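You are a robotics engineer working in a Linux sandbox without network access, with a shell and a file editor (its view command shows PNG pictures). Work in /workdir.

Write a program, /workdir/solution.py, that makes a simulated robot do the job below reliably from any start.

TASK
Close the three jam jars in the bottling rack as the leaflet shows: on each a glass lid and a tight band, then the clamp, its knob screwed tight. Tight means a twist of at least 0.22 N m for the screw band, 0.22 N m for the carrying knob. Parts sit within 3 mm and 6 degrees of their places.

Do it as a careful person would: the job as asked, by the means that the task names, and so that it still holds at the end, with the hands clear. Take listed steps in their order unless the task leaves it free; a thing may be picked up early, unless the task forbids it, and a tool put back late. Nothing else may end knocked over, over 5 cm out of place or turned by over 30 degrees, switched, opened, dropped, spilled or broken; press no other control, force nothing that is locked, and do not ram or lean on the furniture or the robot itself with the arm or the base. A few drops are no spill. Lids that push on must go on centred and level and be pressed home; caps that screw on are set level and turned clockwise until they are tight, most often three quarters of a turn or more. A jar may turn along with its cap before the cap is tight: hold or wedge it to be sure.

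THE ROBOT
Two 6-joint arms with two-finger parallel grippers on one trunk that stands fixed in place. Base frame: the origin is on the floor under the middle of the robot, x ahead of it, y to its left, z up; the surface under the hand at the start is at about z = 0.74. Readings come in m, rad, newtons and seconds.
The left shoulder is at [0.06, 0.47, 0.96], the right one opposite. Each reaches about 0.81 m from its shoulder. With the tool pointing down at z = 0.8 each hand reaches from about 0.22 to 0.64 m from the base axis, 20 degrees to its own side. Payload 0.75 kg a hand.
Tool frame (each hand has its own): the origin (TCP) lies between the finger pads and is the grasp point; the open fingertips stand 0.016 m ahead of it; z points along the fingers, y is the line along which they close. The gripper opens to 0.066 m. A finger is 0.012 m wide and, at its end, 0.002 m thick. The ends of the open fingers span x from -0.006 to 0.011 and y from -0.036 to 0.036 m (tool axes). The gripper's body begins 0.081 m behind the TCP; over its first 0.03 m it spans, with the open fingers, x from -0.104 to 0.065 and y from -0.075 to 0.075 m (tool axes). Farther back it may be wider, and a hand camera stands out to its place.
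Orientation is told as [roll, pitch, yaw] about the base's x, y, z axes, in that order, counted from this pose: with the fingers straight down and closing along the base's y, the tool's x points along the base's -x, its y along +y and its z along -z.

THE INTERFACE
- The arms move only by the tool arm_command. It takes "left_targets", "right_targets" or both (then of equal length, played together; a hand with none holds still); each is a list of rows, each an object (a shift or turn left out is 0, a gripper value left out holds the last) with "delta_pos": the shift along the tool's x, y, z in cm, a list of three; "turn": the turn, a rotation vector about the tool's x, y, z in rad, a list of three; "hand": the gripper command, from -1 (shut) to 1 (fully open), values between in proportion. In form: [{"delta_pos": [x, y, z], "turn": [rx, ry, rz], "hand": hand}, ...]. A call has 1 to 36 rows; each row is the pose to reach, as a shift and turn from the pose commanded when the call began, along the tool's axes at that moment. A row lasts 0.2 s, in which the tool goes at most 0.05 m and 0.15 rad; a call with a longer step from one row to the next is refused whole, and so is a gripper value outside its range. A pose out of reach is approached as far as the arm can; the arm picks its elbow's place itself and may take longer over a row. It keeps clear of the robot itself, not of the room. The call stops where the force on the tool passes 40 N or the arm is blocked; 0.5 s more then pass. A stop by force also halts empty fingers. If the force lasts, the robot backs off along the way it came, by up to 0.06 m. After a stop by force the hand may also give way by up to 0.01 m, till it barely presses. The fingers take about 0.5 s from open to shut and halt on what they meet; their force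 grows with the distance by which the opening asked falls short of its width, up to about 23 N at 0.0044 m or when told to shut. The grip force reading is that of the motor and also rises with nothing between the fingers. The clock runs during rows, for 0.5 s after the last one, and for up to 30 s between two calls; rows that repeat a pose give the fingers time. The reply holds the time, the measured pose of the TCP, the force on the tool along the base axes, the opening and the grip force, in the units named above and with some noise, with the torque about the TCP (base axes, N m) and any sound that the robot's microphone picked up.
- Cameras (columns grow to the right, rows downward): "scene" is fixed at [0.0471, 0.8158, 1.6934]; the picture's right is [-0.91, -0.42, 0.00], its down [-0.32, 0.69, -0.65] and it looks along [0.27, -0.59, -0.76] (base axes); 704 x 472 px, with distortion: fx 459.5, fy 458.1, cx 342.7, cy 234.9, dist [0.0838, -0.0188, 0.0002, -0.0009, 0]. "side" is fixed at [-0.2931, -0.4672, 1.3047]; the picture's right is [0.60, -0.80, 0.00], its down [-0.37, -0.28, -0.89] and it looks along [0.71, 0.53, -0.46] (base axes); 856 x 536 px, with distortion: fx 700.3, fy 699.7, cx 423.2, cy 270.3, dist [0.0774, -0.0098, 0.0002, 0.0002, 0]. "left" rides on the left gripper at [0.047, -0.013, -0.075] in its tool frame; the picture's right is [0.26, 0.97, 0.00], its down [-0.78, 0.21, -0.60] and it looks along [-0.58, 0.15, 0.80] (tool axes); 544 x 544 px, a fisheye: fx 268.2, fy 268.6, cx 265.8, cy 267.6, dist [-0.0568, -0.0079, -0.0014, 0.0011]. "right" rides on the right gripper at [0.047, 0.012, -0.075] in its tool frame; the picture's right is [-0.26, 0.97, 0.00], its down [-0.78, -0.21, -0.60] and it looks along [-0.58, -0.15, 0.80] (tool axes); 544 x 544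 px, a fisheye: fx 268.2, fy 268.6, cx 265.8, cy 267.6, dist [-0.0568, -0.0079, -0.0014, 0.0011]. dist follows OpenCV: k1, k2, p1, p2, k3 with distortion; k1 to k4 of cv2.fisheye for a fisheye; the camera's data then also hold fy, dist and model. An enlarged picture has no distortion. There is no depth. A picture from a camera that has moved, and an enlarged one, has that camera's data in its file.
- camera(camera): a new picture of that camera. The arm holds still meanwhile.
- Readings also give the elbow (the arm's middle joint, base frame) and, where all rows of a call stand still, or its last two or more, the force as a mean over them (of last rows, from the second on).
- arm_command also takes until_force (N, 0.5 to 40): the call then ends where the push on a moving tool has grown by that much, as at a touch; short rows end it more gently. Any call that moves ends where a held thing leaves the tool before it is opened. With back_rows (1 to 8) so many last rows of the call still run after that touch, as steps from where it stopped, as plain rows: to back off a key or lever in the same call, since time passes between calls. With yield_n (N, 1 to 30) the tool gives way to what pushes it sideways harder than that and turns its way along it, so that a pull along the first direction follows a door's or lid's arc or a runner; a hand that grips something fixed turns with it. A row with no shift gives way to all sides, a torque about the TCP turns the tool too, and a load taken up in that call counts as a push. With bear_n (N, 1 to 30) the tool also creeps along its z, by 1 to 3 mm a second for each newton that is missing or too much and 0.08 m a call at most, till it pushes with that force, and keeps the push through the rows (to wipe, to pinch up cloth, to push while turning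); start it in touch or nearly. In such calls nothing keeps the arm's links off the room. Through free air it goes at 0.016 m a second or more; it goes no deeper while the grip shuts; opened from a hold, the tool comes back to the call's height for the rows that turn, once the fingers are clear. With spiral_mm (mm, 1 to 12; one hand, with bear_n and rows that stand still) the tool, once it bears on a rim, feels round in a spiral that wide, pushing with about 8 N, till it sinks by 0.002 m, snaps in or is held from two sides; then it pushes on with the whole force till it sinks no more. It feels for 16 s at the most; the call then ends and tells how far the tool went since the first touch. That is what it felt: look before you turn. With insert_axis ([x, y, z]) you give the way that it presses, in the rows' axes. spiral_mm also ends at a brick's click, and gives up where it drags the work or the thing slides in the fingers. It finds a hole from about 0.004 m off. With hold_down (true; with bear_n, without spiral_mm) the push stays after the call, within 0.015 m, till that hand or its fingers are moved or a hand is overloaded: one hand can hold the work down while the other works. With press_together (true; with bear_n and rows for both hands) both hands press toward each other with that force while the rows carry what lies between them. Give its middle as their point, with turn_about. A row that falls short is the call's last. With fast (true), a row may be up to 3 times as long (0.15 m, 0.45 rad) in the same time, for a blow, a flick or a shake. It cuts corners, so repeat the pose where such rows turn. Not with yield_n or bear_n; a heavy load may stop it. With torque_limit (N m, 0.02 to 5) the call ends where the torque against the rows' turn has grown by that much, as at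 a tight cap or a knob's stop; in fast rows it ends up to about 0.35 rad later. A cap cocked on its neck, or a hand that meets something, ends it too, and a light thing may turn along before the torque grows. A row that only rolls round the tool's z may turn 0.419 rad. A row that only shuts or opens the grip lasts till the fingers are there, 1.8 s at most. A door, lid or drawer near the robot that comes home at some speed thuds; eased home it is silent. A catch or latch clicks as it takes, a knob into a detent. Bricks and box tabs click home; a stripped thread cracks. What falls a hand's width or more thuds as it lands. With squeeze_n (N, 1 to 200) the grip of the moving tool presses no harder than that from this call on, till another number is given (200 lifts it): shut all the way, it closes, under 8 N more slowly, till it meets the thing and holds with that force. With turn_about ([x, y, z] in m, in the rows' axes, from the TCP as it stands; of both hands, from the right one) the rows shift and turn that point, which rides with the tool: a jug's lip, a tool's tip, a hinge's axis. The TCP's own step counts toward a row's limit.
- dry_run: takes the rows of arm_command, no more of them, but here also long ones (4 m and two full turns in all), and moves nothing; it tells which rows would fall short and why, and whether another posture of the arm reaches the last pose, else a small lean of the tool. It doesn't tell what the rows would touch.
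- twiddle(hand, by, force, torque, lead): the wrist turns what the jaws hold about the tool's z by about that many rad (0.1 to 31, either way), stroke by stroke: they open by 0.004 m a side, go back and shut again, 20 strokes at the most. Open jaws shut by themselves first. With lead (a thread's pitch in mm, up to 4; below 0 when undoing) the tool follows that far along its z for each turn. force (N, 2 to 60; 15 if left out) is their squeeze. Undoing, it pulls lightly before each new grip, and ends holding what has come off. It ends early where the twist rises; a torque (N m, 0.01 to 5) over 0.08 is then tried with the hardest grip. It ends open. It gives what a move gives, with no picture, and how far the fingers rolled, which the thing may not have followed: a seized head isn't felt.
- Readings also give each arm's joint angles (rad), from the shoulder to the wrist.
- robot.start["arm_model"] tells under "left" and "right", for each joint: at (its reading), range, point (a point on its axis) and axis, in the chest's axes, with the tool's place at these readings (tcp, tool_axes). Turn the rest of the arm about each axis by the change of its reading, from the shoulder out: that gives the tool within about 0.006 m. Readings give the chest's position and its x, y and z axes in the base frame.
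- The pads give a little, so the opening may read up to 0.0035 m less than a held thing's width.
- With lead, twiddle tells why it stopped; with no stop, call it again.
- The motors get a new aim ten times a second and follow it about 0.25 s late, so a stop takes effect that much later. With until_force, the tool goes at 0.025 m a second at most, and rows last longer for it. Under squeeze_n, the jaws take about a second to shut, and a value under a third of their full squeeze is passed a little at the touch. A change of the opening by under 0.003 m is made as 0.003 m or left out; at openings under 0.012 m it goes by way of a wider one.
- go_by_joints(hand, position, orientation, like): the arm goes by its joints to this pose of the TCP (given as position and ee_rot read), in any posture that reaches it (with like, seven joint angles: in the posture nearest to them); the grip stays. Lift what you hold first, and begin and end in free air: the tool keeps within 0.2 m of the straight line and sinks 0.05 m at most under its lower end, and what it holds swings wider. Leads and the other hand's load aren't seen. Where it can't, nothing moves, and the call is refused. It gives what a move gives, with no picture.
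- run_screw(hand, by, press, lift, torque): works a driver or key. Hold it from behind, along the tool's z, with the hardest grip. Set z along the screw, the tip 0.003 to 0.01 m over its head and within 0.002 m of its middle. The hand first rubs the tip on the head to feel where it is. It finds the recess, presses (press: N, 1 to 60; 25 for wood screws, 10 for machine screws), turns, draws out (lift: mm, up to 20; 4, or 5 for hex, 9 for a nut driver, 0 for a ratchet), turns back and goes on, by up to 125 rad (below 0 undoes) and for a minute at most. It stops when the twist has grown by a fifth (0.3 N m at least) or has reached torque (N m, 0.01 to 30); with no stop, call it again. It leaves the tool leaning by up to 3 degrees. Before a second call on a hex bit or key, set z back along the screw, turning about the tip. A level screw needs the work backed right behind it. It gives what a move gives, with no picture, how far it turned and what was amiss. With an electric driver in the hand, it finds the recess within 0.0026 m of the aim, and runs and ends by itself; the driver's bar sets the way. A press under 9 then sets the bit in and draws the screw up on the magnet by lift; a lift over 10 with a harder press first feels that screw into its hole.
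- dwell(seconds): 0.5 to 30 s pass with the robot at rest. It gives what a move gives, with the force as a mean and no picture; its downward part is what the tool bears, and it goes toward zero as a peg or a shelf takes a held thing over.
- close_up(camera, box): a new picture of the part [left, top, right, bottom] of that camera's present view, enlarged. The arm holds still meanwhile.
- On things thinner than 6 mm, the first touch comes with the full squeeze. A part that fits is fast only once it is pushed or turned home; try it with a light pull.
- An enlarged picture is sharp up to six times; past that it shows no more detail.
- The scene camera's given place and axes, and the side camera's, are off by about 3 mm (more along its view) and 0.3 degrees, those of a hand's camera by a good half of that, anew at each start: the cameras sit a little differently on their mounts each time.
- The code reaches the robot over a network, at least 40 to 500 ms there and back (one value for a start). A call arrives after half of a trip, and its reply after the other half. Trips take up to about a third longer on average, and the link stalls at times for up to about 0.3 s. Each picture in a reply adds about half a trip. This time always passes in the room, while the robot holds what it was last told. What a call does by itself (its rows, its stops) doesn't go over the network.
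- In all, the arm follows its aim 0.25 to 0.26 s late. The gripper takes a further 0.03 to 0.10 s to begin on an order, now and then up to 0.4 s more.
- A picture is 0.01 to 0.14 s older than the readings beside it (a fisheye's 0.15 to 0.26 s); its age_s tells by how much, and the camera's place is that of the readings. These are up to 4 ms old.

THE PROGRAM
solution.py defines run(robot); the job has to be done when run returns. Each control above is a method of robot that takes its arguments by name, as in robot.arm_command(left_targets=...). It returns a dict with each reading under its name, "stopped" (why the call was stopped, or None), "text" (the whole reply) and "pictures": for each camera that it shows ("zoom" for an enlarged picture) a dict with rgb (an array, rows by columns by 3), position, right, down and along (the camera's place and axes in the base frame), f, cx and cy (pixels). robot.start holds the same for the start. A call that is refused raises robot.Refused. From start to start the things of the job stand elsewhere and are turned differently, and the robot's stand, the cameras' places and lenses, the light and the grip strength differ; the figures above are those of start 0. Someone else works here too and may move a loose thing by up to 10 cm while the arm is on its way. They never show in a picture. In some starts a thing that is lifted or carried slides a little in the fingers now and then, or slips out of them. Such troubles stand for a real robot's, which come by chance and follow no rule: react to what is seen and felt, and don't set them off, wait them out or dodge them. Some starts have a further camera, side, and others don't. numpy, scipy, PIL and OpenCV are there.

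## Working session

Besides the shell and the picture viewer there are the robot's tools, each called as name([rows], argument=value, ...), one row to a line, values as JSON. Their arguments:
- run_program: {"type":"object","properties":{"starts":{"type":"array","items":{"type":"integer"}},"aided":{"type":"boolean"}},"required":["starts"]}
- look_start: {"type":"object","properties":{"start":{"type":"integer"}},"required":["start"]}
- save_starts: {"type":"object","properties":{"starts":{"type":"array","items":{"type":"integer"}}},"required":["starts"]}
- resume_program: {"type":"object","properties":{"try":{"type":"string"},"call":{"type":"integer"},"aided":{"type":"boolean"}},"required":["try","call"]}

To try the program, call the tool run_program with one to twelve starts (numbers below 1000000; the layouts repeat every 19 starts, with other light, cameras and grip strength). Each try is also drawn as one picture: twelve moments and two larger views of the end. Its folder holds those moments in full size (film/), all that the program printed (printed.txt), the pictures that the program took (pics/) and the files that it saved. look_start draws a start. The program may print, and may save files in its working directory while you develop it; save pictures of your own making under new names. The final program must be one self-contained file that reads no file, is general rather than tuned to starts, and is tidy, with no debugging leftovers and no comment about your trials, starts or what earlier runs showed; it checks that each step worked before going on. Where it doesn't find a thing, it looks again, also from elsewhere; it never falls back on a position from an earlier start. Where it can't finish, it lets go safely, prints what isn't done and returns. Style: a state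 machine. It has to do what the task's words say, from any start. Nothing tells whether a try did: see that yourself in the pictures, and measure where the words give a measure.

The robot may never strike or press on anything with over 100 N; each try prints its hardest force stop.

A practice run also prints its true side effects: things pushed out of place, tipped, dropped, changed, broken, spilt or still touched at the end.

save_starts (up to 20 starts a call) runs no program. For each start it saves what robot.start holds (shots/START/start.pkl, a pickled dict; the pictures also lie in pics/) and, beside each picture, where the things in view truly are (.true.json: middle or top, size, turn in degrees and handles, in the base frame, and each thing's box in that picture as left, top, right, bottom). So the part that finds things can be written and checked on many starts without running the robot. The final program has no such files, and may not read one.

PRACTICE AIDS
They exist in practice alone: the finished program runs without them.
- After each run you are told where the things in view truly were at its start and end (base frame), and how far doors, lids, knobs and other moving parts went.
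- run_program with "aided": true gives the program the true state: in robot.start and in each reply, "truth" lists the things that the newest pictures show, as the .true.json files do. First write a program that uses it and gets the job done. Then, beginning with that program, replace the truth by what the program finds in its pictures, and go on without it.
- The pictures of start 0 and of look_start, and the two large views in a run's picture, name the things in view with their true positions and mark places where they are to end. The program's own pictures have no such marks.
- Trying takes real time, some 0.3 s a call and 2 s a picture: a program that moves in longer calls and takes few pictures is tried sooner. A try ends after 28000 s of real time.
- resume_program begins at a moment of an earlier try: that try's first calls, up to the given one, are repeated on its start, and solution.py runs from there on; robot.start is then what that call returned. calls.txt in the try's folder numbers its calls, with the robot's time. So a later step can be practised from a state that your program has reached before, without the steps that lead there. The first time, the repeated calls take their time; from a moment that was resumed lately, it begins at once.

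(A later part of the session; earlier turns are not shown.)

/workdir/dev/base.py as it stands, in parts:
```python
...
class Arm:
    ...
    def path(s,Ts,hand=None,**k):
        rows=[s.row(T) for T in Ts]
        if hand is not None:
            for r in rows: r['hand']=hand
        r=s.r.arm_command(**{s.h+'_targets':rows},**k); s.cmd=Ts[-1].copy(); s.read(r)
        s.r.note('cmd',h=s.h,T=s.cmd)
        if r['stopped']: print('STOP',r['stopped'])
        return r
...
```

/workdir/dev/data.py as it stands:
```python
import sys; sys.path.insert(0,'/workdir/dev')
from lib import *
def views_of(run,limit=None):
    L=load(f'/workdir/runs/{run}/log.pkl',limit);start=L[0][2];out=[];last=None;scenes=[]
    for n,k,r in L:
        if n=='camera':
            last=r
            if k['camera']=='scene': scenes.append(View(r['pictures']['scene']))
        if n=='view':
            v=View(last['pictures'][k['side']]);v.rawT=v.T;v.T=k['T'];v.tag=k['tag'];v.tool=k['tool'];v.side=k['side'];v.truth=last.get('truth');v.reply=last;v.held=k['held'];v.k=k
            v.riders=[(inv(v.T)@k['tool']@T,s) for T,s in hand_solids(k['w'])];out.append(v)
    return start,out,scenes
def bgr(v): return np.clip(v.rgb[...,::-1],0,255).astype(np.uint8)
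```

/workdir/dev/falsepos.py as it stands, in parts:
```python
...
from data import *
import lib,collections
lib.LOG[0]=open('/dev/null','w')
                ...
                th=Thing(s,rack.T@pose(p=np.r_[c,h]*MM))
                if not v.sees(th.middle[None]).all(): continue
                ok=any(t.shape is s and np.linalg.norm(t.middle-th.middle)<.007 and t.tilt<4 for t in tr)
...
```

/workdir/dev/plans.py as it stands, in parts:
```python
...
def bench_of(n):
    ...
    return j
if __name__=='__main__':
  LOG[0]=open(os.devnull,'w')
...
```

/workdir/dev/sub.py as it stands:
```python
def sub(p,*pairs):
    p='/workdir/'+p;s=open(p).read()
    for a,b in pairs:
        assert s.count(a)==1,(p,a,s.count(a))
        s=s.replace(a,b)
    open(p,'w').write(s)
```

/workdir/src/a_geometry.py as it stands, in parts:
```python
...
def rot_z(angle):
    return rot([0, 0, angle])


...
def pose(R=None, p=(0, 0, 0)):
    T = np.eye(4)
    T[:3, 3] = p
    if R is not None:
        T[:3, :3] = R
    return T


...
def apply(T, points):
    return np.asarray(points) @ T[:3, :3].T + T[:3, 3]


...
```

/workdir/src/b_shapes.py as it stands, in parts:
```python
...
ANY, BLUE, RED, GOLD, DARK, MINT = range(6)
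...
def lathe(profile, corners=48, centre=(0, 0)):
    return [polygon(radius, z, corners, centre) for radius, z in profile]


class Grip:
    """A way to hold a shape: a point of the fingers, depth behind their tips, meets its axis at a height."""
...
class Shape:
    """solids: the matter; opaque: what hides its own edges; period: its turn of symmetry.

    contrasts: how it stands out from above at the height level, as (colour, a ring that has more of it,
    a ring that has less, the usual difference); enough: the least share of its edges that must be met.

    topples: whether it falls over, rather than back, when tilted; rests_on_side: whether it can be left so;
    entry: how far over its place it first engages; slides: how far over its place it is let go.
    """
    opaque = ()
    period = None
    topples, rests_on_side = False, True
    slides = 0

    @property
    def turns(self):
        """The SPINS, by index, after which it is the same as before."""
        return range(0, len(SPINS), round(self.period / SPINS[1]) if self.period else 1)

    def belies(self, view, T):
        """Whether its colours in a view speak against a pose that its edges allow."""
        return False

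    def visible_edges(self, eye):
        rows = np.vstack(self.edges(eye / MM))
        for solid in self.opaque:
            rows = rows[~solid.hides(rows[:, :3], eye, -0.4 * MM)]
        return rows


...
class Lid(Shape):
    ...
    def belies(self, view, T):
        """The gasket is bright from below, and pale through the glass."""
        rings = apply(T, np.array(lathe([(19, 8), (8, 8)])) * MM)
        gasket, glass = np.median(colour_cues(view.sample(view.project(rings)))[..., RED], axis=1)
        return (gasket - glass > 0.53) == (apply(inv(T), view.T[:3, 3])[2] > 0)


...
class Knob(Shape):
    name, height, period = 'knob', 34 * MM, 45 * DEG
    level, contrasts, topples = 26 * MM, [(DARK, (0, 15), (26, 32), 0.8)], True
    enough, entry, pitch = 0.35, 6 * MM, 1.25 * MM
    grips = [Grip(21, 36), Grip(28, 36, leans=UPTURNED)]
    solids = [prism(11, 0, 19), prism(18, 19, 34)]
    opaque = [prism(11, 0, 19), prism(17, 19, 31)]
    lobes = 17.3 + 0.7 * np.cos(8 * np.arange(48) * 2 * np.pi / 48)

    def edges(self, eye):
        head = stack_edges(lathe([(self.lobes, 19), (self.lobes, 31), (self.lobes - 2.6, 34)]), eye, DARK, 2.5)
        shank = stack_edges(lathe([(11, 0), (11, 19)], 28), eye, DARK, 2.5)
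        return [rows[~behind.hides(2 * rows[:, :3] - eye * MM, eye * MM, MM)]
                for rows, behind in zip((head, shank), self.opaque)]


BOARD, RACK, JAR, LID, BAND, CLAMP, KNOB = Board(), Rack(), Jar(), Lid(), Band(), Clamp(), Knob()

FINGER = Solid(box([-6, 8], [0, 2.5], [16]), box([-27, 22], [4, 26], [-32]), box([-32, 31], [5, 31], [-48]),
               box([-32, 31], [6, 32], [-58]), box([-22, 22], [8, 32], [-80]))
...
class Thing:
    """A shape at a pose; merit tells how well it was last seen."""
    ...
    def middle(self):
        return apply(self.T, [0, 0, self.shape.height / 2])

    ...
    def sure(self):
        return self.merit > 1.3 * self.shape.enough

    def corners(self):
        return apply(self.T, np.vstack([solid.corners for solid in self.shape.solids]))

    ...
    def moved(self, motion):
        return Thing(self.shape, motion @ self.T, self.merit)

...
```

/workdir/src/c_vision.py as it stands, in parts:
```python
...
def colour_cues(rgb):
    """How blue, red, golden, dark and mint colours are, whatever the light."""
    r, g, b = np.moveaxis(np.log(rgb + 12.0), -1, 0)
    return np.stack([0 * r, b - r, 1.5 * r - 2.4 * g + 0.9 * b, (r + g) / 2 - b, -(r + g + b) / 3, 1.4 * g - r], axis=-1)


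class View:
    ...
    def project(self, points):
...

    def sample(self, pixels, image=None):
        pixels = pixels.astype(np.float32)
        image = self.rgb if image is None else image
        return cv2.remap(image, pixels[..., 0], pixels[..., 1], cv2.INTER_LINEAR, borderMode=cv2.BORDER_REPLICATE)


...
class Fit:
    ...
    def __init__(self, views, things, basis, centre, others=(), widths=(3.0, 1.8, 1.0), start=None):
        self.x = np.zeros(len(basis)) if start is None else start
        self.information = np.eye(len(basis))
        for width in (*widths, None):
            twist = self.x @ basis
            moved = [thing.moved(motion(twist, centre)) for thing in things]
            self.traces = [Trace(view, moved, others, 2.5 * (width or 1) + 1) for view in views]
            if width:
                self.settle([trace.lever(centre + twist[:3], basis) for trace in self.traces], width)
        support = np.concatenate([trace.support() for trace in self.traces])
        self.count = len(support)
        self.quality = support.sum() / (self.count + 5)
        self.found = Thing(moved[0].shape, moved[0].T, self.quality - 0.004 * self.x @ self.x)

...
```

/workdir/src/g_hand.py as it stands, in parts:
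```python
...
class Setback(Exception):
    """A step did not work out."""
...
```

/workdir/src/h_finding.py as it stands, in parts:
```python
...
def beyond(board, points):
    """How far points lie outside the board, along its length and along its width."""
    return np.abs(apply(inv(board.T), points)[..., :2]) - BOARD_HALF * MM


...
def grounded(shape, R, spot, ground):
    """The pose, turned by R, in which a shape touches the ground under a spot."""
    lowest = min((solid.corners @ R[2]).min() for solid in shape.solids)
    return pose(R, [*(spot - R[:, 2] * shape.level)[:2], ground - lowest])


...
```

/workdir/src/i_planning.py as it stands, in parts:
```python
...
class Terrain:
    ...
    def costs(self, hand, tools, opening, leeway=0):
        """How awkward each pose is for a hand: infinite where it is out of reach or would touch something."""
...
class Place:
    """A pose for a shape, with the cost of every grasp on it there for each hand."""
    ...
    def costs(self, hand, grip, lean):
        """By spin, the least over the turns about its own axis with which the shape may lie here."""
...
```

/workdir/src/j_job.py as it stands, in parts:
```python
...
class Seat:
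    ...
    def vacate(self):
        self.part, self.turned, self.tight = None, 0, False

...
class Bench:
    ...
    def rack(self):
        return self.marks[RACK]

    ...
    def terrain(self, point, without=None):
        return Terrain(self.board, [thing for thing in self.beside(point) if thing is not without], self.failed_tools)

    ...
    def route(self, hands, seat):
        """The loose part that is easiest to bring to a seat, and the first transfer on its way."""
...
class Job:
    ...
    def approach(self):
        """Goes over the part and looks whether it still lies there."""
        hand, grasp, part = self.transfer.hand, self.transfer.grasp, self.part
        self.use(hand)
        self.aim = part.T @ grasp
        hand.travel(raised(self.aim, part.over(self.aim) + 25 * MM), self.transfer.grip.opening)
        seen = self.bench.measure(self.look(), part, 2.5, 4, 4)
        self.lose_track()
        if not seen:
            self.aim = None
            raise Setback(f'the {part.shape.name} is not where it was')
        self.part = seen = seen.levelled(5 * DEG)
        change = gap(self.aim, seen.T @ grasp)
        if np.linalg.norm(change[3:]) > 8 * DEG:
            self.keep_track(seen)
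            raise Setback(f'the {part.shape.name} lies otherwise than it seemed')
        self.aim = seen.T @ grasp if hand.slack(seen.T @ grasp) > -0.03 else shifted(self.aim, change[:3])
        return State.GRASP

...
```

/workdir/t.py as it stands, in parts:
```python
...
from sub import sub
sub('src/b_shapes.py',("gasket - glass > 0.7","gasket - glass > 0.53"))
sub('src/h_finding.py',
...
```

```bash
cd /workdir && python3 - <<'EOF'
import sys; sys.path.insert(0,'dev')
from sub import sub
sub('src/b_shapes.py',
('''    def belies(self, view, T):
        """Whether its colours in a view speak against a pose that its edges allow."""
        return False
''','''    def likeness(self, view, T):
        """How well, from 0 to 1, the colour within its outline in a view suits it."""
        return 1

    def belies(self, view, T):
        """Whether its colours in a view tell that it is the other way up."""
        return False
'''),
('''        rings = apply(T, np.array(lathe([(19, 8), (8, 8)])) * MM)
        gasket, glass = np.median(colour_cues(view.sample(view.project(rings)))[..., RED], axis=1)
''','''        gasket, glass = view.ring_colours(T, [(19, 8), (8, 8)])[:, RED]
'''),
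('''                for rows, behind in zip((head, shank), self.opaque)]
''','''                for rows, behind in zip((head, shank), self.opaque)]

    def likeness(self, view, T):
        """Shadows may be as dark, but they are tinted."""
        return np.interp(view.ring_colours(T, [(9, 26)])[0, BLUE], [-0.5, -0.33, 0.22, 0.42], [0.3, 1, 1, 0.3])
'''))
sub('src/c_vision.py',
('''    def sample(self, pixels, image=None):
        pixels = pixels.astype(np.float32)
        image = self.rgb if image is None else image
        return cv2.remap(image, pixels[..., 0], pixels[..., 1], cv2.INTER_LINEAR, borderMode=cv2.BORDER_REPLICATE)
''','''    def sample(self, pixels):
        pixels = pixels.astype(np.float32)
        return cv2.remap(self.rgb, pixels[..., 0], pixels[..., 1], cv2.INTER_LINEAR, borderMode=cv2.BORDER_REPLICATE)

    def ring_colours(self, T, profile):
        """The colour cues on rings about the z axis of a pose."""
        return np.median(colour_cues(self.sample(self.project(apply(T, np.array(lathe(profile)) * MM)))), axis=1)
'''),
('''        support = np.concatenate([trace.support() for trace in self.traces])
''','''        shape, T = moved[0].shape, moved[0].T
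        support = np.concatenate([trace.support() * shape.likeness(trace.view, T) for trace in self.traces])
'''),
("Thing(moved[0].shape, moved[0].T, self.quality","Thing(shape, T, self.quality"))
EOF
grep -n "sample(" src/*.py | cut -c1-150
sed -i 's/^                if not v.sees(th.middle\[None\]).all(): continue/                if not v.sees(th.middle[None]).all(): continue\n                if s.name not in os.environ.get("ONLY",s.name):\n                    if s not in there: break\n                    continue/; s/^import lib,collections/import lib,collections,os/' dev/falsepos.py
(ONLY=knob timeout 550 python3 dev/falsepos.py $(ls runs | grep ^022 | head -6) > tmp/k1.txt & ONLY=knob timeout 550 python3 dev/falsepos.py $(ls runs | grep ^022 | tail -6) > tmp/k2.txt; wait); cat tmp/k1.txt tmp/k2.txt
```

```text
src/c_vision.py:56:    def sample(self, pixels):
src/c_vision.py:62:        return np.median(colour_cues(self.sample(self.project(apply(T, np.array(lathe(profile)) * MM)))), axis=1)
src/c_vision.py:93:        lanes = [self.view.sample(spots + along[:, None] * side) for side in (-1, 0, 1)]
src/h_finding.py:47:        cues = colour_cues(view.sample(view.project(points))) * seen[..., None]
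('knob', False) 14 [0.017 0.061 0.217 0.453 0.555 0.576] [0.053 0.118 0.591 0.865 1.01  1.039]
('knob', True) 11 [0.917 1.43  1.871 2.05  2.15  2.175] [1.619 1.645 1.988 2.166 2.19  2.196]
('knob', False) 1 [0.022 0.022 0.022 0.022 0.022 0.022] [0.691 0.691 0.691 0.691 0.691 0.691]
('knob', True) 13 [0.976 1.173 1.692 2.259 2.38  2.402] [1.359 1.711 2.03  2.291 2.377 2.399]
```

```bash
cd /workdir && python3 - <<'EOF'
import sys; sys.path.insert(0,'dev')
from sub import sub
sub('src/b_shapes.py',
('''a ring that has less, the usual difference); enough: the least share of its edges that must be met.
''','''a ring that has less, the usual difference); enough: the least share of its edges that must be met;
    margin: how many times that share leaves no doubt.
'''),
('''    period = None
    topples''','''    period, margin = None, 1.3
    topples'''),
("    enough, entry, pitch = 0.35, 6 * MM, 1.25 * MM","    enough, margin, entry, pitch = 0.26, 1.75, 6 * MM, 1.25 * MM"),
("self.merit > 1.3 * self.shape.enough","self.merit > self.shape.margin * self.shape.enough"))
sub('src/j_job.py',('''            self.aim = None
            raise Setback(f'the {part.shape.name} is not where it was')''','''            raise Setback(f'the {part.shape.name} is not where it was')'''))
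EOF
cat > dev/cover.py <<'EOF'
"""share of random resting poses near the rack that can be grasped"""
from plans import *
LOG[0]=open(os.devnull,'w')
def cases(shape,N,seed=0,lying=True):
    rng=np.random.default_rng(seed);J={}
    while N:
        n=int(rng.integers(0,19));j=J.setdefault(n,None) or bench_of(n);J[n]=j;b=j.bench;b.loose=[]
        first=[s.shape for s in b.seats].index(shape);k=first+(rng.integers(0,3) if first<9 else 0)
        for i,s in enumerate(b.seats):
            s.vacate()
            if i<k: s.part=Thing(s.shape,s.T.copy());s.tight=True
        a=rng.uniform(0,2*np.pi);p=b.rack.T[:3,3]+rng.uniform(.125,.21)*np.array([np.cos(a),np.sin(a),0])
        R=rot_z(rng.uniform(0,7))@(ON_SIDE if lying else np.eye(3));g=TABLE_Z+(BOARD.height if beyond(b.board,p).max()<0.01 else 0)
        t=Thing(shape,grounded(shape,R,p,g))
        if np.linalg.norm((t.corners()-b.rack.T[:3,3])[:,:2],axis=1).min()<.1: continue
        N-=1;yield j,b.seats[k],t
def graspable(j,t):
    P=Place(t.shape,t.T,j.bench.terrain(t.middle),leeway=1)
    for g in t.shape.grips:
        for h in j.hands:
            for l in g.leans:
                if P.costs(h,g,l).min()<np.inf: return True
    return False
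if __name__=='__main__':
    shape={s.name:s for s in (JAR,LID,BAND,CLAMP,KNOB)}[sys.argv[1]];res=[]
    for j,seat,t in cases(shape,int(sys.argv[2]),lying=sys.argv[3]=='1'):
        d=min(np.linalg.norm(h.chain.shoulder-t.middle) for h in j.hands);g=graspable(j,t);r=g
        if g and len(sys.argv)>4: j.bench.loose=[t];r=j.bench.route(j.hands,seat)[1] is not None
        res.append((d,g,r))
    res=np.array(res)
    for lo,hi in((0,.6),(.6,.66),(.66,.7),(.7,.74),(.74,.78),(.78,1)):
        m=(res[:,0]>=lo)&(res[:,0]<hi);print(lo,hi,m.sum(),res[m,1:].sum(0))
    print(res[:,1:].mean(0))
EOF
cd dev; (time python3 cover.py jar 150 1 r > ../tmp/k1.txt) 2>&1 | grep real & (python3 cover.py band 100 0; python3 cover.py lid 100 0;python3 cover.py knob 100 1; python3 cover.py clamp 50 0) > ../tmp/k2.txt; wait; cat ../tmp/k1.txt ../tmp/k2.txt
```

```text
Still running in the background as job /tmp/bash_jobs.1000/6d84a45bb1d4 (pid 8660).
```

```bash
cd /workdir; cat tmp/k1.txt tmp/k2.txt; ps aux | grep cover | head -3
```

```text
0 0.6 49 [49. 49.]
0.6 0.66 18 [18. 18.]
0.66 0.7 9 [8. 8.]
0.7 0.74 10 [8. 8.]
0.74 0.78 10 [5. 5.]
0.78 1 4 [0. 0.]
[0.88 0.88]
0 0.6 49 [49. 49.]
0.6 0.66 19 [19. 19.]
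0.66 0.7 8 [8. 8.]
0.7 0.74 10 [9. 9.]
0.74 0.78 10 [5. 5.]
0.78 1 4 [0. 0.]
[0.9 0.9]
0 0.6 59 [57. 57.]
0.6 0.66 14 [11. 11.]
0.66 0.7 7 [5. 5.]
0.7 0.74 11 [4. 4.]
0.74 0.78 8 [2. 2.]
0.78 1 1 [0. 0.]
[0.79 0.79]
0 0.6 38 [38. 38.]
0.6 0.66 5 [5. 5.]
0.66 0.7 1 [1. 1.]
0.7 0.74 2 [1. 1.]
0.74 0.78 3 [3. 3.]
0.78 1 1 [0. 0.]
[0.96 0.96]
agent     8690  0.0  0.0   4320  2652 ?        S    17:26   0:00 grep cover
```

```bash
cd /workdir; cat dev/slips.py dev/drops.py; python3 dev/slips.py 2>&1 | tail -40
```

```text
import sys; sys.path.insert(0,'/workdir/dev')
from lib import *
for f in sorted(glob.glob('/workdir/runs/0*/notes.txt')):
    if 'held thing left' in open(f).read():
        L=load(f[:-9]+'log.pkl');i=0;shut=None;k=0
        for n,a,r in L[1:]:
            if r and not isinstance(r,str):
                i+=1
                for s in('left','right'):
                    rows=a.get(s+'_targets')
                    if rows and rows[0].get('hand')==-1: shut=(r['clock'],s,r[s+'_position'][2]);k+=1
                if 'held thing left' in r['text']: print(f.split('/')[3],i,'grip no',k,'%.1f s after shut, lifted %.0f mm'%(r['clock']-shut[0],(r[shut[1]+'_position'][2]-shut[2])*1e3))
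"""hook: lets parts fall during the carry; skips the screwing"""
import harness,lib,collections
from lib import *
def make(per_part,skip_twist=True,chance=1.0):
    drops=collections.Counter();tries=collections.Counter();S={}
    def engage(job): job.seat.tight=True;return State.CHOOSE
    if skip_twist: lib.Job.engage=engage
    def hook(job,state):
        job.MOST_CHOICES=200
        if 'rng' not in S: S['rng']=np.random.default_rng(int(abs(job.robot.start['left_position'][0])*1e5))
        rng=S['rng'];seat=job.seat
        if state.name=='SURVEY' and skip_twist: job.bench.seats[-2].T[2,3]=0.1005
        if state.name=='CHOOSE' and seat and not seat.done and seat in job.bench.seats:
            tries[seat]+=1+2*(S.get('last')=='RECOVER' and S.get('before') in('SEARCH','CHOOSE'))
            if tries[seat]>9:
                note('GIVEN UP',seat.shape.name);print('GIVEN UP',seat.shape.name);job.last_seen=None
                job.bench.seats=[s for s in job.bench.seats if s is not seat and not(seat.shape is JAR and np.allclose(s.T[:2,3],seat.T[:2,3]))]
        S['before'],S['last']=S.get('last'),state.name
        if state.name=='CARRY' and drops[seat]<per_part[seat.shape.name] and job.transfer.target.is_seat:
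            drops[seat]+=1;hand=job.hand
            if rng.uniform()>chance: return
            tries[seat]=0
            def travel(T,opening=None):
                del hand.travel
                path=hand.way_to(T);k=max(1,int(rng.uniform(0.2,1.0)*len(path)));before=hand.held.moved(hand.tool)
                hand.arm.follow(path[:k]);at=hand.held.moved(hand.tool).middle
                hand.arm.follow(path[k:k+2] or path[-1:],opening=hand.arm.opening+6*MM);hand.grip(0);job.robot.dwell(seconds=2)
                seen={}
                for c in('scene','side',hand.side):
                    if c in job.robot.start['pictures']:
                        for t in true_things(job.robot.camera(camera=c)['truth']):
                            if t.shape is seat.shape and all(np.linalg.norm(t.middle+OFFSET-o.middle)>.008 for o in job.bench.things() if o.shape is seat.shape): seen[tuple((t.middle*1e3).round().astype(int).tolist())]=t.tilt
                note('DROP',seat.shape.name,'from',at-OFFSET,'rack',job.bench.rack.middle[1:2]-OFFSET[1],'->',seen)
                hand.check_grip()
            hand.travel=travel
    return hook
011_start197 365 grip no 2 5.1 s after shut, lifted 118 mm
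011_start198 642 grip no 50 5.3 s after shut, lifted 7 mm
011_start207 776 grip no 40 0.0 s after shut, lifted 0 mm
011_start207 786 grip no 41 1.8 s after shut, lifted 23 mm
011_start207 796 grip no 42 1.7 s after shut, lifted 21 mm
011_start207 803 grip no 43 1.8 s after shut, lifted 24 mm
011_start207 808 grip no 44 1.7 s after shut, lifted 24 mm
011_start207 817 grip no 45 1.8 s after shut, lifted 23 mm
011_start207 822 grip no 46 1.7 s after shut, lifted 23 mm
011_start207 826 grip no 47 1.6 s after shut, lifted 24 mm
011_start207 830 grip no 48 1.9 s after shut, lifted 22 mm
011_start207 834 grip no 49 1.8 s after shut, lifted 21 mm
011_start207 842 grip no 50 1.9 s after shut, lifted 23 mm
011_start207 850 grip no 51 1.7 s after shut, lifted 20 mm
011_start207 855 grip no 52 1.7 s after shut, lifted 26 mm
011_start207 859 grip no 53 1.9 s after shut, lifted 23 mm
011_start207 866 grip no 54 1.7 s after shut, lifted 21 mm
011_start207 870 grip no 55 2.2 s after shut, lifted 22 mm
011_start207 875 grip no 56 1.3 s after shut, lifted 21 mm
014_start304 542 grip no 46 5.0 s after shut, lifted 175 mm
014_start309 89 grip no 2 21.1 s after shut, lifted 50 mm
014_start311 539 grip no 40 2.2 s after shut, lifted 36 mm
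019_start385 217 grip no 7 3.3 s after shut, lifted 26 mm
019_start398 593 grip no 46 2.3 s after shut, lifted 31 mm
020_start398 75 grip no 2 4.6 s after shut, lifted 106 mm
020_start398 425 grip no 11 5.3 s after shut, lifted 111 mm
020_start398 450 grip no 12 5.0 s after shut, lifted 130 mm
022_start401 536 grip no 37 2.1 s after shut, lifted 33 mm
022_start407 49 grip no 1 7.6 s after shut, lifted 173 mm
```

```bash
cd /workdir; cat tmp/k1.txt; grep -h -E "^DROP|GIVEN UP" runs/020*/notes.txt | cut -c1-150
```

```text
DROP jar from (566 54 951) rack (0.0) -> {(590, 103, 777): 90}
DROP jar from (471 219 961) rack (-0.7) -> {(469, 220, 789): 0}
DROP jar from (480 -25 961) rack (-0.4) -> {(461, -68, 806): 59}
GIVEN UP jar
DROP lid from (459 55 932) rack (-3.8) -> {(460, 54, 840): 16}
DROP lid from (494 99 932) rack (-1.0) -> {(460, 54, 840): 16, (435, 123, 759): 0}
DROP band from (445 -144 936) rack (-0.0) -> {(445, -144, 762): 0}
DROP band from (332 -165 935) rack (0.7) -> {(445, -144, 762): 0, (332, -166, 750): 0}
DROP jar from (626 402 909) rack (100) -> {(618, 403, 789): 0}
DROP jar from (620 200 823) rack (99) -> {(617, 202, 789): 0}
DROP jar from (486 165 966) rack (100) -> {(483, 169, 821): 0}
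DROP lid from (437 404 940) rack (100) -> {(434, 404, 759): 0}
DROP lid from (465 366 938) rack (99) -> {(463, 365, 759): 0}
DROP lid from (461 171 934) rack (99) -> {(454, 167, 843): 0}
DROP band from (505 55 933) rack (100) -> {(528, -34, 762): 0}
DROP band from (415 -150 943) rack (100) -> {(520, -84, 778): 88}
GIVEN UP band
DROP clamp from (308 -0.8 871) rack (100) -> {(309, 0, 748): 0}
DROP clamp from (308 0.9 916) rack (100) -> {(308, 0, 748): 0}
DROP knob from (305 -0.5 943) rack (100) -> {(305, -1, 757): 0}
DROP knob from (364 26 942) rack (100) -> {(332, 93, 757): 180}
DROP jar from (570 43 953) rack (-0.1) -> {(589, 92, 780): 102}
DROP jar from (526 238 960) rack (0.1) -> {(525, 239, 789): 0}
DROP jar from (467 60 958) rack (-0.9) -> {(466, 24, 809): 90}
GIVEN UP jar
DROP lid from (416 143 899) rack (-1.9) -> {(415, 142, 759): 0}
DROP lid from (440 -47 929) rack (-1.4) -> {(415, 142, 759): 0, (378, -32, 756): 151}
DROP jar from (325 133 901) rack (-50) -> {(303, 34, 765): 90}
DROP jar from (311 -96 923) rack (-50) -> {(349, 89, 765): 90}
DROP jar from (368 1.1 961) rack (-51) -> {(294, 1, 765): 90}
DROP lid from (484 -29 939) rack (-50) -> {(528, -1, 769): 0}
DROP lid from (449 -99 931) rack (-50) -> {(451, -99, 843): 0, (528, -1, 769): 0}
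GIVEN UP lid
DROP band from (514 -123 935) rack (-49) -> {(517, -125, 782): 26}
DROP band from (462 -103 934) rack (-50) -> {(517, -125, 782): 26, (464, -104, 842): 0}
DROP jar from (566 135 961) rack (100) -> {(626, 174, 777): 90}
DROP jar from (668 233 903) rack (100) -> {(742, 271, 765): 90}
GIVEN UP jar
DROP lid from (463 284 933) rack (100) -> {(490, 241, 759): 0}
DROP lid from (486 235 936) rack (100) -> {(446, 200, 767): 40, (492, 244, 759): 0}
DROP band from (511 52 936) rack (100) -> {(569, 23, 769): 160}
DROP jar from (308 -0.6 881) rack (-51) -> {(308, 0, 777): 0}
DROP jar from (354 240 944) rack (-51) -> {(363, 478, 25): 90}
GIVEN UP jar
DROP lid from (358 96 906) rack (-54) -> {(359, 96, 747): 0}
GIVEN UP lid
DROP lid from (549 93 940) rack (-50) -> {(474, 113, 759): 180, (331, 152, 747): 180, (317, 7, 747): 0}
```

```bash
cd /workdir; cat tmp/k1.txt; kill -- -$(cat /tmp/bash_jobs.1000/6d84a45bb1d4/pid) 2>/dev/null; sed -n 50,66p runs/022_start407/notes.txt | cut -c1-200; cat > dev/cover2.py <<'EOF'
from cover import *
import lib
j=bench_of(407%19);b=j.bench;b.loose=[]
print(b.rack.T[:3,3])
for hd in (20,200):
  for k in range(3):
    for i,s in enumerate(b.seats):
        s.vacate()
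        if i<k: s.part=Thing(s.shape,s.T.copy())
    t=Thing(JAR,grounded(JAR,rot_z(hd*DEG)@ON_SIDE,np.array([.64,.014,0]),.752));t.T[:2,3]+=np.array([.64,.014])-t.middle[:2]
    print(hd,k,graspable(j,t))
C=[];t0=time.time()
base=list(JAR.grips)
def run(tag):
    r=[(min(np.linalg.norm(h.chain.shoulder-t.middle) for h in j.hands),graspable(j,t)) for j,seat,t in cases(JAR,100)];r=np.array(r)
    print(tag,[(int(m.sum()),int(r[m,1].sum())) for lo,hi in((0,.6),(.6,.66),(.66,.7),(.7,.74),(.74,.78),(.78,1)) for m in [(r[:,0]>=lo)&(r[:,0]<hi)]],r[:,1].mean(),time.time()-t0,flush=True)
run('base')
JAR.grips=base+[Grip(69,43,6,range(-126,127,6))];run('neck')
EOF
cd dev; timeout 500 python3 cover2.py
```

```text
  place cost 0.49 (556 4.1 762)
 ## 49 arm_command heard: thud | stopped in row 18 (left hand): the held thing left the tool; the commanded pose is now the measured one
!!! SETBACK the jar has slipped out of the fingers
RECOVER t=184 #49
   resync #52
CHOOSE t=190 #54
SEARCH t=190 #54
 look #56 (0.3 0.0 -0.1 -0.3 -0.3 -0.1)  rack n320 q0.55 x0 board n110 q0.70 x1
 look #58 (0.1 0.1 0.0 -0.6 -0.0 0.3)  rack n340 q0.53 x0 board n139 q0.76 x1
 look #60 (-0.0 0.1 -0.1 0.6 0.3 0.0)  rack n362 q0.56 x0 board n128 q0.72 x0
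  cand jar (628 20 786) 0.48 0.39 jar(640 14.1 777) t89 <err(0.9 1.4 -0.2) t90>
  either 0.39 jar(640 14.1 777) t89 <err(0.9 1.4 -0.2) t90> 0.16 jar(635 11.5 774) t88 <err(-4.0 -1.2 -2.9) t90>
CHOOSE t=202 #60
 route jar(340 148 777) t0 <err(-1.2 -0.6 0.1) t0 y1.1> 1.78 right h63 lean36 (556 4.2 762)
APPROACH t=202 #60
 look #63 (0.1 -0.0 0.3 0.8 0.2 -0.3)  rack n44 q0.52 x0 board n37 q0.58 x0
  measure n200 q0.47 x0.3 (0.0 -0.7 0.7 -0.1 -2.8 -22) jar(340 147 778) t0 <err(-1.2 -1.3 0.8) t0 y-0.1>
[0.495 0.    0.752]
20 0 False
20 1 False
20 2 False
200 0 True
200 1 False
200 2 False
base [(54, 53), (13, 13), (8, 4), (12, 6), (10, 1), (3, 0)] 0.77 40.34635877609253
neck [(54, 54), (13, 13), (8, 8), (12, 9), (10, 1), (3, 0)] 0.85 78.45489835739136
```

```bash
cd /workdir; cat dev/ctx.sh; bash dev/ctx.sh 022_start394 "SETBACK" 16 2 | cut -c1-190 | head -90
```

```text
#!/bin/bash
# run pattern before after
grep -v "  cand\|  turn " /workdir/runs/$1/notes.txt | grep -m${5:-1} -B$3 -A$4 -- "$2" | cut -c1-175
 ## 110 arm_command stopped in row 4 (left hand): the force on the tool passed its limit at 40 N (the readings are from after the stop); the commanded pose is now the measured
   resync #111
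 look #113 (0.2 0.8 -2.3 2.9 2.4 3.4)  rack n236 q0.46 x5 board n78 q0.71 x1
  measure n189 q0.47 x0.6 (-1.3 -0.0 0.7 0.6 -3.5 -7.3) jar(457 47 961) t0 <err(0.4 -0.1 0.8) t0 y-1.2>
ALIGN t=310 #113
 look #116 (0.3 -0.3 -0.1 -0.3 -2.5 1.1)  rack n296 q0.45 x1 board n46 q0.57 x0
  measure n189 q0.48 x0.2 (-0.5 0.2 0.3 -0.3 -1.5 12.2) jar(459 46 834) t0 <err(-0.6 -0.3 0.6) t0 y-1.1>
  settle (-0.8 0.8 -2.1) #122
 look #123 (0.1 0.2 -0.1 0.6 -1.5 0.6)  rack n282 q0.44 x1 board n45 q0.49 x0
  measure n181 q0.50 x0.1 (-0.3 0.1 0.2 -1.8 -5.2 6.0) jar(459 48 824) t0 <err(-0.5 -0.2 0.2) t0 y-0.1>
  hover (0.3 0.6 25)
LOWER t=322 #123
  down (-0.2 -0.1 4.7) (-5.5 2.3 9.7)
 look #126 (-0.1 -0.1 -0.1 -0.4 -0.3 -0.1)  rack n270 q0.43 x1 board n41 q0.43 x0
  measure n164 q0.53 x1.4 (-1.6 0.3 0.0 8.6 52 16.7) jar(461 46 818) t2 <err(-0.0 0.2 0.6) t2 y0.4>
  down (0.2 -0.5 5.7) (-14.6 20 11.6)
!!! SETBACK the jar does not go down on its seat
RECOVER t=328 #126
CARRY t=328 #126
```

```bash
cd /workdir; for r in 409 414; do echo == $r; bash dev/ctx.sh 022_start$r "SETBACK" 14 1 | cut -c1-190 | head -90; done; grep -c SETBACK runs/022*/notes.txt
```

```text
== 409
 look #662 (-0.1 -0.2 0.1 -0.6 0.1 -0.8)  rack n602 q0.47 x1 board n88 q0.71 x1
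  measure n65 q0.67 x0.1 (-0.1 0.0 -0.1 6.2 3.7 9.7) knob(494 -44 938) t1 <err(0.9 -0.1 0.1) t1>
ALIGN t=1431 #662
 look #665 (0.3 0.1 0.5 0.3 -1.2 0.2)  rack n537 q0.46 x5 board n82 q0.73 x0
  measure n59 q0.75 x0.0 (0.0 0.1 -0.0 6.5 -0.0 3.5) knob(493 -45 905) t0 <err(0.8 0.5 0.7) t1>
  settle (0.0 -0.1 0.1) #668
 look #669 (-0.2 -0.1 -0.4 -0.3 0.3 -0.0)  rack n514 q0.44 x2 board n82 q0.70 x2
  measure n58 q0.74 x0.0 (0.0 0.1 -0.1 -0.8 2.2 5.4) knob(494 -44 899) t0 <err(1.0 0.0 0.2) t1>
  hover (0.2 0.1 11.2)
LOWER t=1442 #669
  down (1.6 1.2 5.2) (25 23 2.4)
 look #672 (-0.0 -0.1 0.0 -0.2 0.0 0.1)  rack n516 q0.45 x1 board n80 q0.72 x0
  measure n56 q0.73 x0.0 (-0.0 -0.0 0.1 -0.0 -1.2 2.4) knob(496 -42 892) t1 <err(0.7 0.2 -0.6) t1>
  down (2.2 2.4 4.4) (7.7 6.7 10.0)
!!! SETBACK the knob does not go down on its seat
RECOVER t=1447 #672
== 414
 look #25 (0.1 -0.3 -2.9 26 2.8 -16.3)  rack n358 q0.52 x1 board n118 q0.67 x2
 look #27 (0.7 0.1 0.9 -0.3 -0.0 -2.4)  rack n341 q0.45 x1 board n163 q0.70 x1
 look #29 (-0.9 -0.6 -0.2 -1.7 0.7 0.5)  rack n341 q0.49 x0 board n157 q0.66 x1
 look #31 (0.1 -0.7 -0.5 -1.6 -0.3 -0.8)  rack n215 q0.44 x1 board n115 q0.71 x1
 look #33 (0.0 0.0 0.2 -1.8 -0.9 -0.3)  rack n373 q0.43 x1 board n176 q0.64 x0
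 look #35 (0.2 -0.3 0.3 0.2 -0.3 -0.6)  rack n373 q0.48 x1 board n176 q0.68 x1
 look #37 (0.1 0.0 -0.2 -0.5 0.5 0.7)  rack n217 q0.40 x1 board n85 q0.70 x3
 look #39 (-0.3 0.1 0.3 0.5 -0.6 -0.8)  rack n330 q0.47 x1 board n138 q0.72 x0
board(534 -3.0 746) t0 <err(-1.3 -3.0 0.0) t0 y-0.2> rack(493 -2.0 814) t0 <err(-1.6 -2.0 0.0) t0 y-0.2>
CHOOSE t=147 #39
 route jar(349 244 781) t14 <err(0.6 1.5 -0.6) t14 y-3.0> 1.34 left h63 lean36 (555 -2.1 762)
APPROACH t=147 #39
 look #41 (-0.5 1.0 -1.6 2.0 -3.9 -3.0)  rack n222 q0.44 x3 board n43 q0.65 x4
  measure n200 q0.04 x0.5 (0.9 0.7 -0.8 32 -5.2 7.0) jar(350 244 781) t15 <err(74 -50 3.7) t0 y-20.0>
!!! SETBACK the jar is not where it was
RECOVER t=185 #41
runs/022_start394/notes.txt:3
runs/022_start399/notes.txt:1
runs/022_start401/notes.txt:13
runs/022_start404/notes.txt:1
runs/022_start405/notes.txt:1
runs/022_start406/notes.txt:1
runs/022_start407/notes.txt:19
runs/022_start408/notes.txt:1
runs/022_start409/notes.txt:1
runs/022_start410/notes.txt:1
runs/022_start412/notes.txt:1
runs/022_start414/notes.txt:4
```

```bash
cd /workdir; bash dev/ctx.sh 022_start394 "SETBACK" 0 75 | grep -v " look" | cut -c1-170; echo ==== 414; bash dev/ctx.sh 022_start414 "get down to the clamp" 12 50 | grep -v " look" | cut -c1-170
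```

```text
!!! SETBACK the jar does not go down on its seat
RECOVER t=328 #126
CARRY t=328 #126
  place cost 2.26 (459 47 762)
  measure n173 q0.48 x0.2 (-0.2 0.1 0.1 1.5 23 12.2) jar(459 47 962) t2 <err(-0.5 -0.2 0.3) t1 y0.7>
ALIGN t=332 #128
  measure n182 q0.52 x0.0 (0.0 -0.0 -0.1 1.4 -9.9 -0.6) jar(459 47 835) t1 <err(-0.8 -0.1 0.1) t1 y0.6>
  settle (-0.6 -0.3 -0.2) #132
  measure n182 q0.48 x0.0 (-0.2 0.0 0.2 -2.3 3.8 1.6) jar(459 46 826) t0 <err(-0.8 0.6 0.4) t1 y0.8>
  hover (0.5 -0.8 27)
LOWER t=339 #133
  down (0.4 -1.8 5.8) (-11.7 16.6 11.2)
  measure n140 q0.55 x0.5 (-1.2 0.2 -0.2 6.0 26 -0.6) jar(461 44 819) t0 <err(-0.3 0.5 -0.1) t0 y0.2>
  down (1.9 -2.6 6.9) (-4.1 -1.1 12.1)
!!! SETBACK the jar does not go down on its seat
RECOVER t=345 #136
CARRY t=345 #136
  place cost 3.69 (459 47 762)
  measure n156 q0.46 x0.0 (0.1 0.0 -0.1 1.1 0.1 2.3) jar(460 48 961) t0 <err(-0.3 -0.1 -0.5) t0 y0.1>
  measure n192 q0.15 x8.8 (-3.5 -1.3 -6.0 -147 126 39) jar(475 43 963) t43 <err(15.2 -4.4 2.2) t0 y13.0>
  measure n155 q0.44 x25.3 (-13.5 2.2 -4.0 93 549 8.7) jar(460 48 961) t1 <err(-0.3 -0.0 -0.5) t0 y0.2>
  measure n153 q0.41 x6.9 (-5.9 1.0 -1.8 46 328 -3.7) jar(461 48 960) t3 <err(0.8 -0.1 -1.2) t0 y-0.3>
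  measure n156 q0.46 x0.0 (0.0 0.0 -0.0 2.6 -0.1 6.0) jar(460 48 961) t0 <err(-0.4 -0.0 -0.4) t0 y0.3>
  measure n156 q0.46 x6.4 (7.1 -1.1 -1.0 -42 -275 6.2) jar(460 48 961) t0 <err(-0.4 -0.0 -0.4) t0 y0.4>
  measure n137 q0.18 x6.1 (4.6 -0.4 -6.9 -40 -129 -136) jar(451 49 958) t24 <err(-9.4 1.6 -3.3) t0 y-7.1>
  measure n136 q0.14 x7.4 (2.0 1.1 -6.8 -30 -73 -140) jar(442 52 962) t44 <err(-17.5 4.0 1.4) t0 y-5.2>
ALIGN t=349 #138
  measure n156 q0.50 x0.0 (-0.0 0.0 -0.0 1.4 5.6 2.0) jar(461 45 837) t0 <err(-0.1 0.3 -0.4) t0 y-0.1>
  settle (-0.1 -0.2 -0.3) #143
  measure n156 q0.48 x0.0 (-0.1 -0.0 -0.0 -1.1 -7.6 -2.0) jar(460 46 826) t1 <err(-0.2 0.1 0.3) t0 y0.1>
  hover (1.2 -0.7 27)
  settle (-0.3 -0.4 -0.7) #149
  measure n156 q0.48 x0.0 (-0.1 0.0 0.2 0.5 3.2 -0.2) jar(460 46 826) t0 <err(-0.9 -0.1 0.4) t0 y0.2>
  hover (0.9 -0.6 27)
  settle (-0.2 -0.1 -0.7) #153
  measure n156 q0.48 x0.0 (-0.0 0.0 -0.0 0.7 -1.2 1.4) jar(460 46 826) t0 <err(-0.7 0.5 -0.1) t0 y0.6>
  hover (1.2 -0.2 27)
LOWER t=374 #154
  down (-0.5 -1.5 5.0) (-1.2 -1.4 7.5)
  measure n140 q0.52 x0.8 (-0.2 0.1 -0.4 3.4 59 3.2) jar(461 45 818) t3 <err(0.4 -0.0 -0.2) t1 y0.1>
  down (0.4 -1.9 5.9) (-14.7 18.6 11.1)
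!!! SETBACK the jar does not go down on its seat
RECOVER t=379 #157
CARRY t=379 #157
  place cost 1.01 (299 26 740)
  measure n156 q0.46 x0.1 (0.4 0.4 -0.1 3.7 -8.0 7.1) jar(300 28 961) t1 <err(0.2 0.3 -0.0) t0 y-0.0>
ALIGN t=392 #160
  measure n155 q0.46 x0.1 (-0.0 0.1 0.1 -18.0 12.0 1.5) jar(300 27 793) t0 <err(-1.1 0.6 0.3) t1 y0.5>
LOWER t=399 #164
  down (0.6 -1.3 0.2) (-8.0 8.2 4.4)
  measure n155 q0.48 x0.0 (-0.2 -0.2 -0.1 9.0 -7.0 0.6) jar(299 24 778) t1 <err(-0.9 -0.2 0.7) t0 y0.7>
  down (-0.3 -1.9 0.7) (-8.0 8.2 4.4)
CHOOSE t=408 #170
 route jar(299 24 777) t0 <err(-1.9 0.8 0.0) t0 y0.7> 0.11 left h63 lean6 (460 47 762)
APPROACH t=408 #170
  measure n206 q0.43 x0.5 (1.2 -0.3 1.1 -4.4 3.9 -7.7) jar(300 23 778) t0 <err(-0.6 0.6 1.1) t0 y0.2>
GRASP t=418 #172
  settle (0.1 0.6 -2.2) #175
  down (-0.4 -0.8 0.3) (2.5 -4.2 5.2)
  settle (-0.4 -0.8 0.3) #176
  shut 42.10 (-0.2 -0.5 -0.2) jar(300 23 778) t0 <err(0.4 -0.4 1.1) t0 y0.2>
==== 414
  measure n116 q0.63 x0.1 (-0.0 0.0 -0.1 -3.2 -6.8 0.0) band(463 52 836) t0 <err(-0.6 -0.1 0.4) t0>
  height -0.42
CHOOSE t=1340 #624
 route clamp(663 -186 759) t0 <err(0.7 -1.8 -0.7) t0 y-0.4> 1.14 right h8 lean24 (493 -1.8 848)
APPROACH t=1340 #624
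  measure n135 q0.42 x1.3 (-1.6 1.6 1.5 13.9 1.1 5.7) clamp(661 -185 761) t1 <err(-0.9 -0.2 0.9) t0 y-0.1>
GRASP t=1358 #627
  settle (0.9 -1.1 -0.4) #631
  down (2.7 1.0 7.0) (14.6 7.4 -5.2)
  settle (2.9 0.7 6.1) #634
!!! SETBACK the fingers do not get down to the clamp
RECOVER t=1368 #634
CHOOSE t=1374 #638
SEARCH t=1374 #638
  either 0.55 clamp(661 -184 760) t0 <err(-0.5 -0.0 -0.4) t0 y-0.2> 0.39 clamp(661 -184 749) t180 <err(-0.8 -0.1 -10.6) t0 y-0.3>
CHOOSE t=1388 #644
 route clamp(661 -184 760) t0 <err(-0.5 -0.0 -0.4) t0 y-0.2> 1.29 right h8 lean30 (493 -0.4 848)
APPROACH t=1388 #644
  measure n158 q0.49 x0.1 (-0.2 -0.3 0.6 -11.9 -13.8 4.2) clamp(661 -185 760) t1 <err(-0.7 -0.3 0.2) t0 y-0.0>
GRASP t=1399 #646
  settle (0.4 0.9 -0.8) #650
  down (0.9 1.7 4.3) (28 18.8 -7.0)
  settle (1.9 1.3 4.7) #654
!!! SETBACK the fingers do not get down to the clamp
RECOVER t=1410 #654
CHOOSE t=1415 #658
SEARCH t=1415 #658
  either 0.50 clamp(662 -184 760) t0 <err(-0.4 0.3 0.2) t0 y-0.2> 0.43 clamp(660 -184 754) t176 <err(-2.1 0.5 -5.9) t0 y0.1>
CHOOSE t=1430 #664
 route clamp(662 -184 760) t0 <err(-0.4 0.3 0.2) t0 y-0.2> 1.49 right h8 lean30 (493 -1.0 848)
APPROACH t=1430 #664
  measure n169 q0.44 x0.1 (-0.3 -0.4 0.3 -2.4 -1.1 -7.9) clamp(661 -185 760) t0 <err(-0.7 -0.1 0.5) t0 y-0.6>
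GRASP t=1442 #666
  settle (0.4 -0.1 -1.8) #669
  down (-0.0 -0.0 1.7) (-2.9 -1.6 4.9)
  settle (-0.2 -0.3 -1.1) #672
  shut 25.00 (0.2 -0.3 -0.9) clamp(661 -185 760) t0 <err(0.5 0.3 0.5) t0 y-6.6>
  measure n126 q0.41 x5.1 (-1.0 -1.0 -0.6 -13.5 -4.3 81) clamp(661 -185 792) t1 <err(-0.8 -0.5 0.4) t1 y-1.6>
CARRY t=1454 #675
  place cost 0.61 (493 -1.0 848)
  measure n126 q0.47 x0.2 (-0.5 0.1 0.3 3.2 -7.6 7.7) clamp(491 -1.4 932) t4 <err(-0.6 0.6 0.2) t4 y-1.0>
ALIGN t=1462 #677
  measure n126 q0.44 x0.0 (-0.0 0.0 0.0 -0.3 1.2 -0.7) clamp(492 -2.7 893) t1 <err(-0.6 0.4 0.9) t2 y-1.0>
  settle (-1.0 -1.2 -4.3) #686
  measure n127 q0.45 x0.0 (0.0 0.0 0.0 0.1 0.9 1.8) clamp(492 -2.9 885) t1 <err(-0.1 0.4 0.3) t1 y-0.8>
  hover (-1.2 -1.2 30)
  settle (-0.4 -0.8 1.0) #690
  measure n126 q0.44 x0.0 (0.0 -0.0 -0.0 -0.5 0.5 -1.6) clamp(493 -2.5 890) t2 <err(-0.5 0.7 0.3) t2 y-0.8>
```

```bash
cd /workdir; sed -n 55,80p runs/022_start394/notes.txt | grep -E "route|place cost" ; grep -E "route|place cost" runs/022_start394/notes.txt | head -8; cat dev/show.py; cd dev; python3 show.py 022_start394 123,126,136,157
```

```text
  place cost 0.06 (552 101 762)
 route jar(644 362 788) t0 <err(-0.1 1.7 -1.4) t0 y-0.7> 0.31 left h63 lean12 (552 101 762)
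  place cost 0.06 (552 101 762)
 route jar(332 303 778) t0 <err(-1.6 0.0 0.9) t0 y-0.6> 0.01 left h63 lean0 (459 154 762)
  place cost 0.01 (459 154 762)
 route jar(705 222 781) t20 <err(0.6 0.3 -1.9) t17 y-2.0> 2.30 left h63 lean54 (459 47 762)
  place cost 0.75 (459 47 762)
  place cost 2.26 (459 47 762)
  place cost 3.69 (459 47 762)
"""run call[,call..] : draws the measures made on those pictures (best one and first)"""
import sys; sys.path.insert(0,'/workdir/dev')
from data import *
run=sys.argv[1];tags=[int(t) for t in sys.argv[2].split(',')]
start,views,_=views_of(run);L=load(f'/workdir/runs/{run}/log.pkl')
SH={s.name:s for s in (JAR,LID,BAND,CLAMP,KNOB)}
ims=[]
for t in tags:
    v=[v for v in views if v.tag==t][0]
    ms=[k for n,k,r in L if n=='measure' and k['n']==t]
    for k in ms[:1]:
        th=Thing(SH[k['shape']],k['T']);c=v.project(th.middle)
        ims.append(draw(v,[th],crop=(c,130),size=520))
    if not ms: ims.append(cv2.resize(bgr(v),(520,520)))
rows=[np.hstack((ims[i:i+3]+[ims[0]*0]*2)[:min(3,len(ims))]) for i in range(0,len(ims),3)]
cv2.imwrite('/workdir/tmp/show.png',np.vstack(rows))
```

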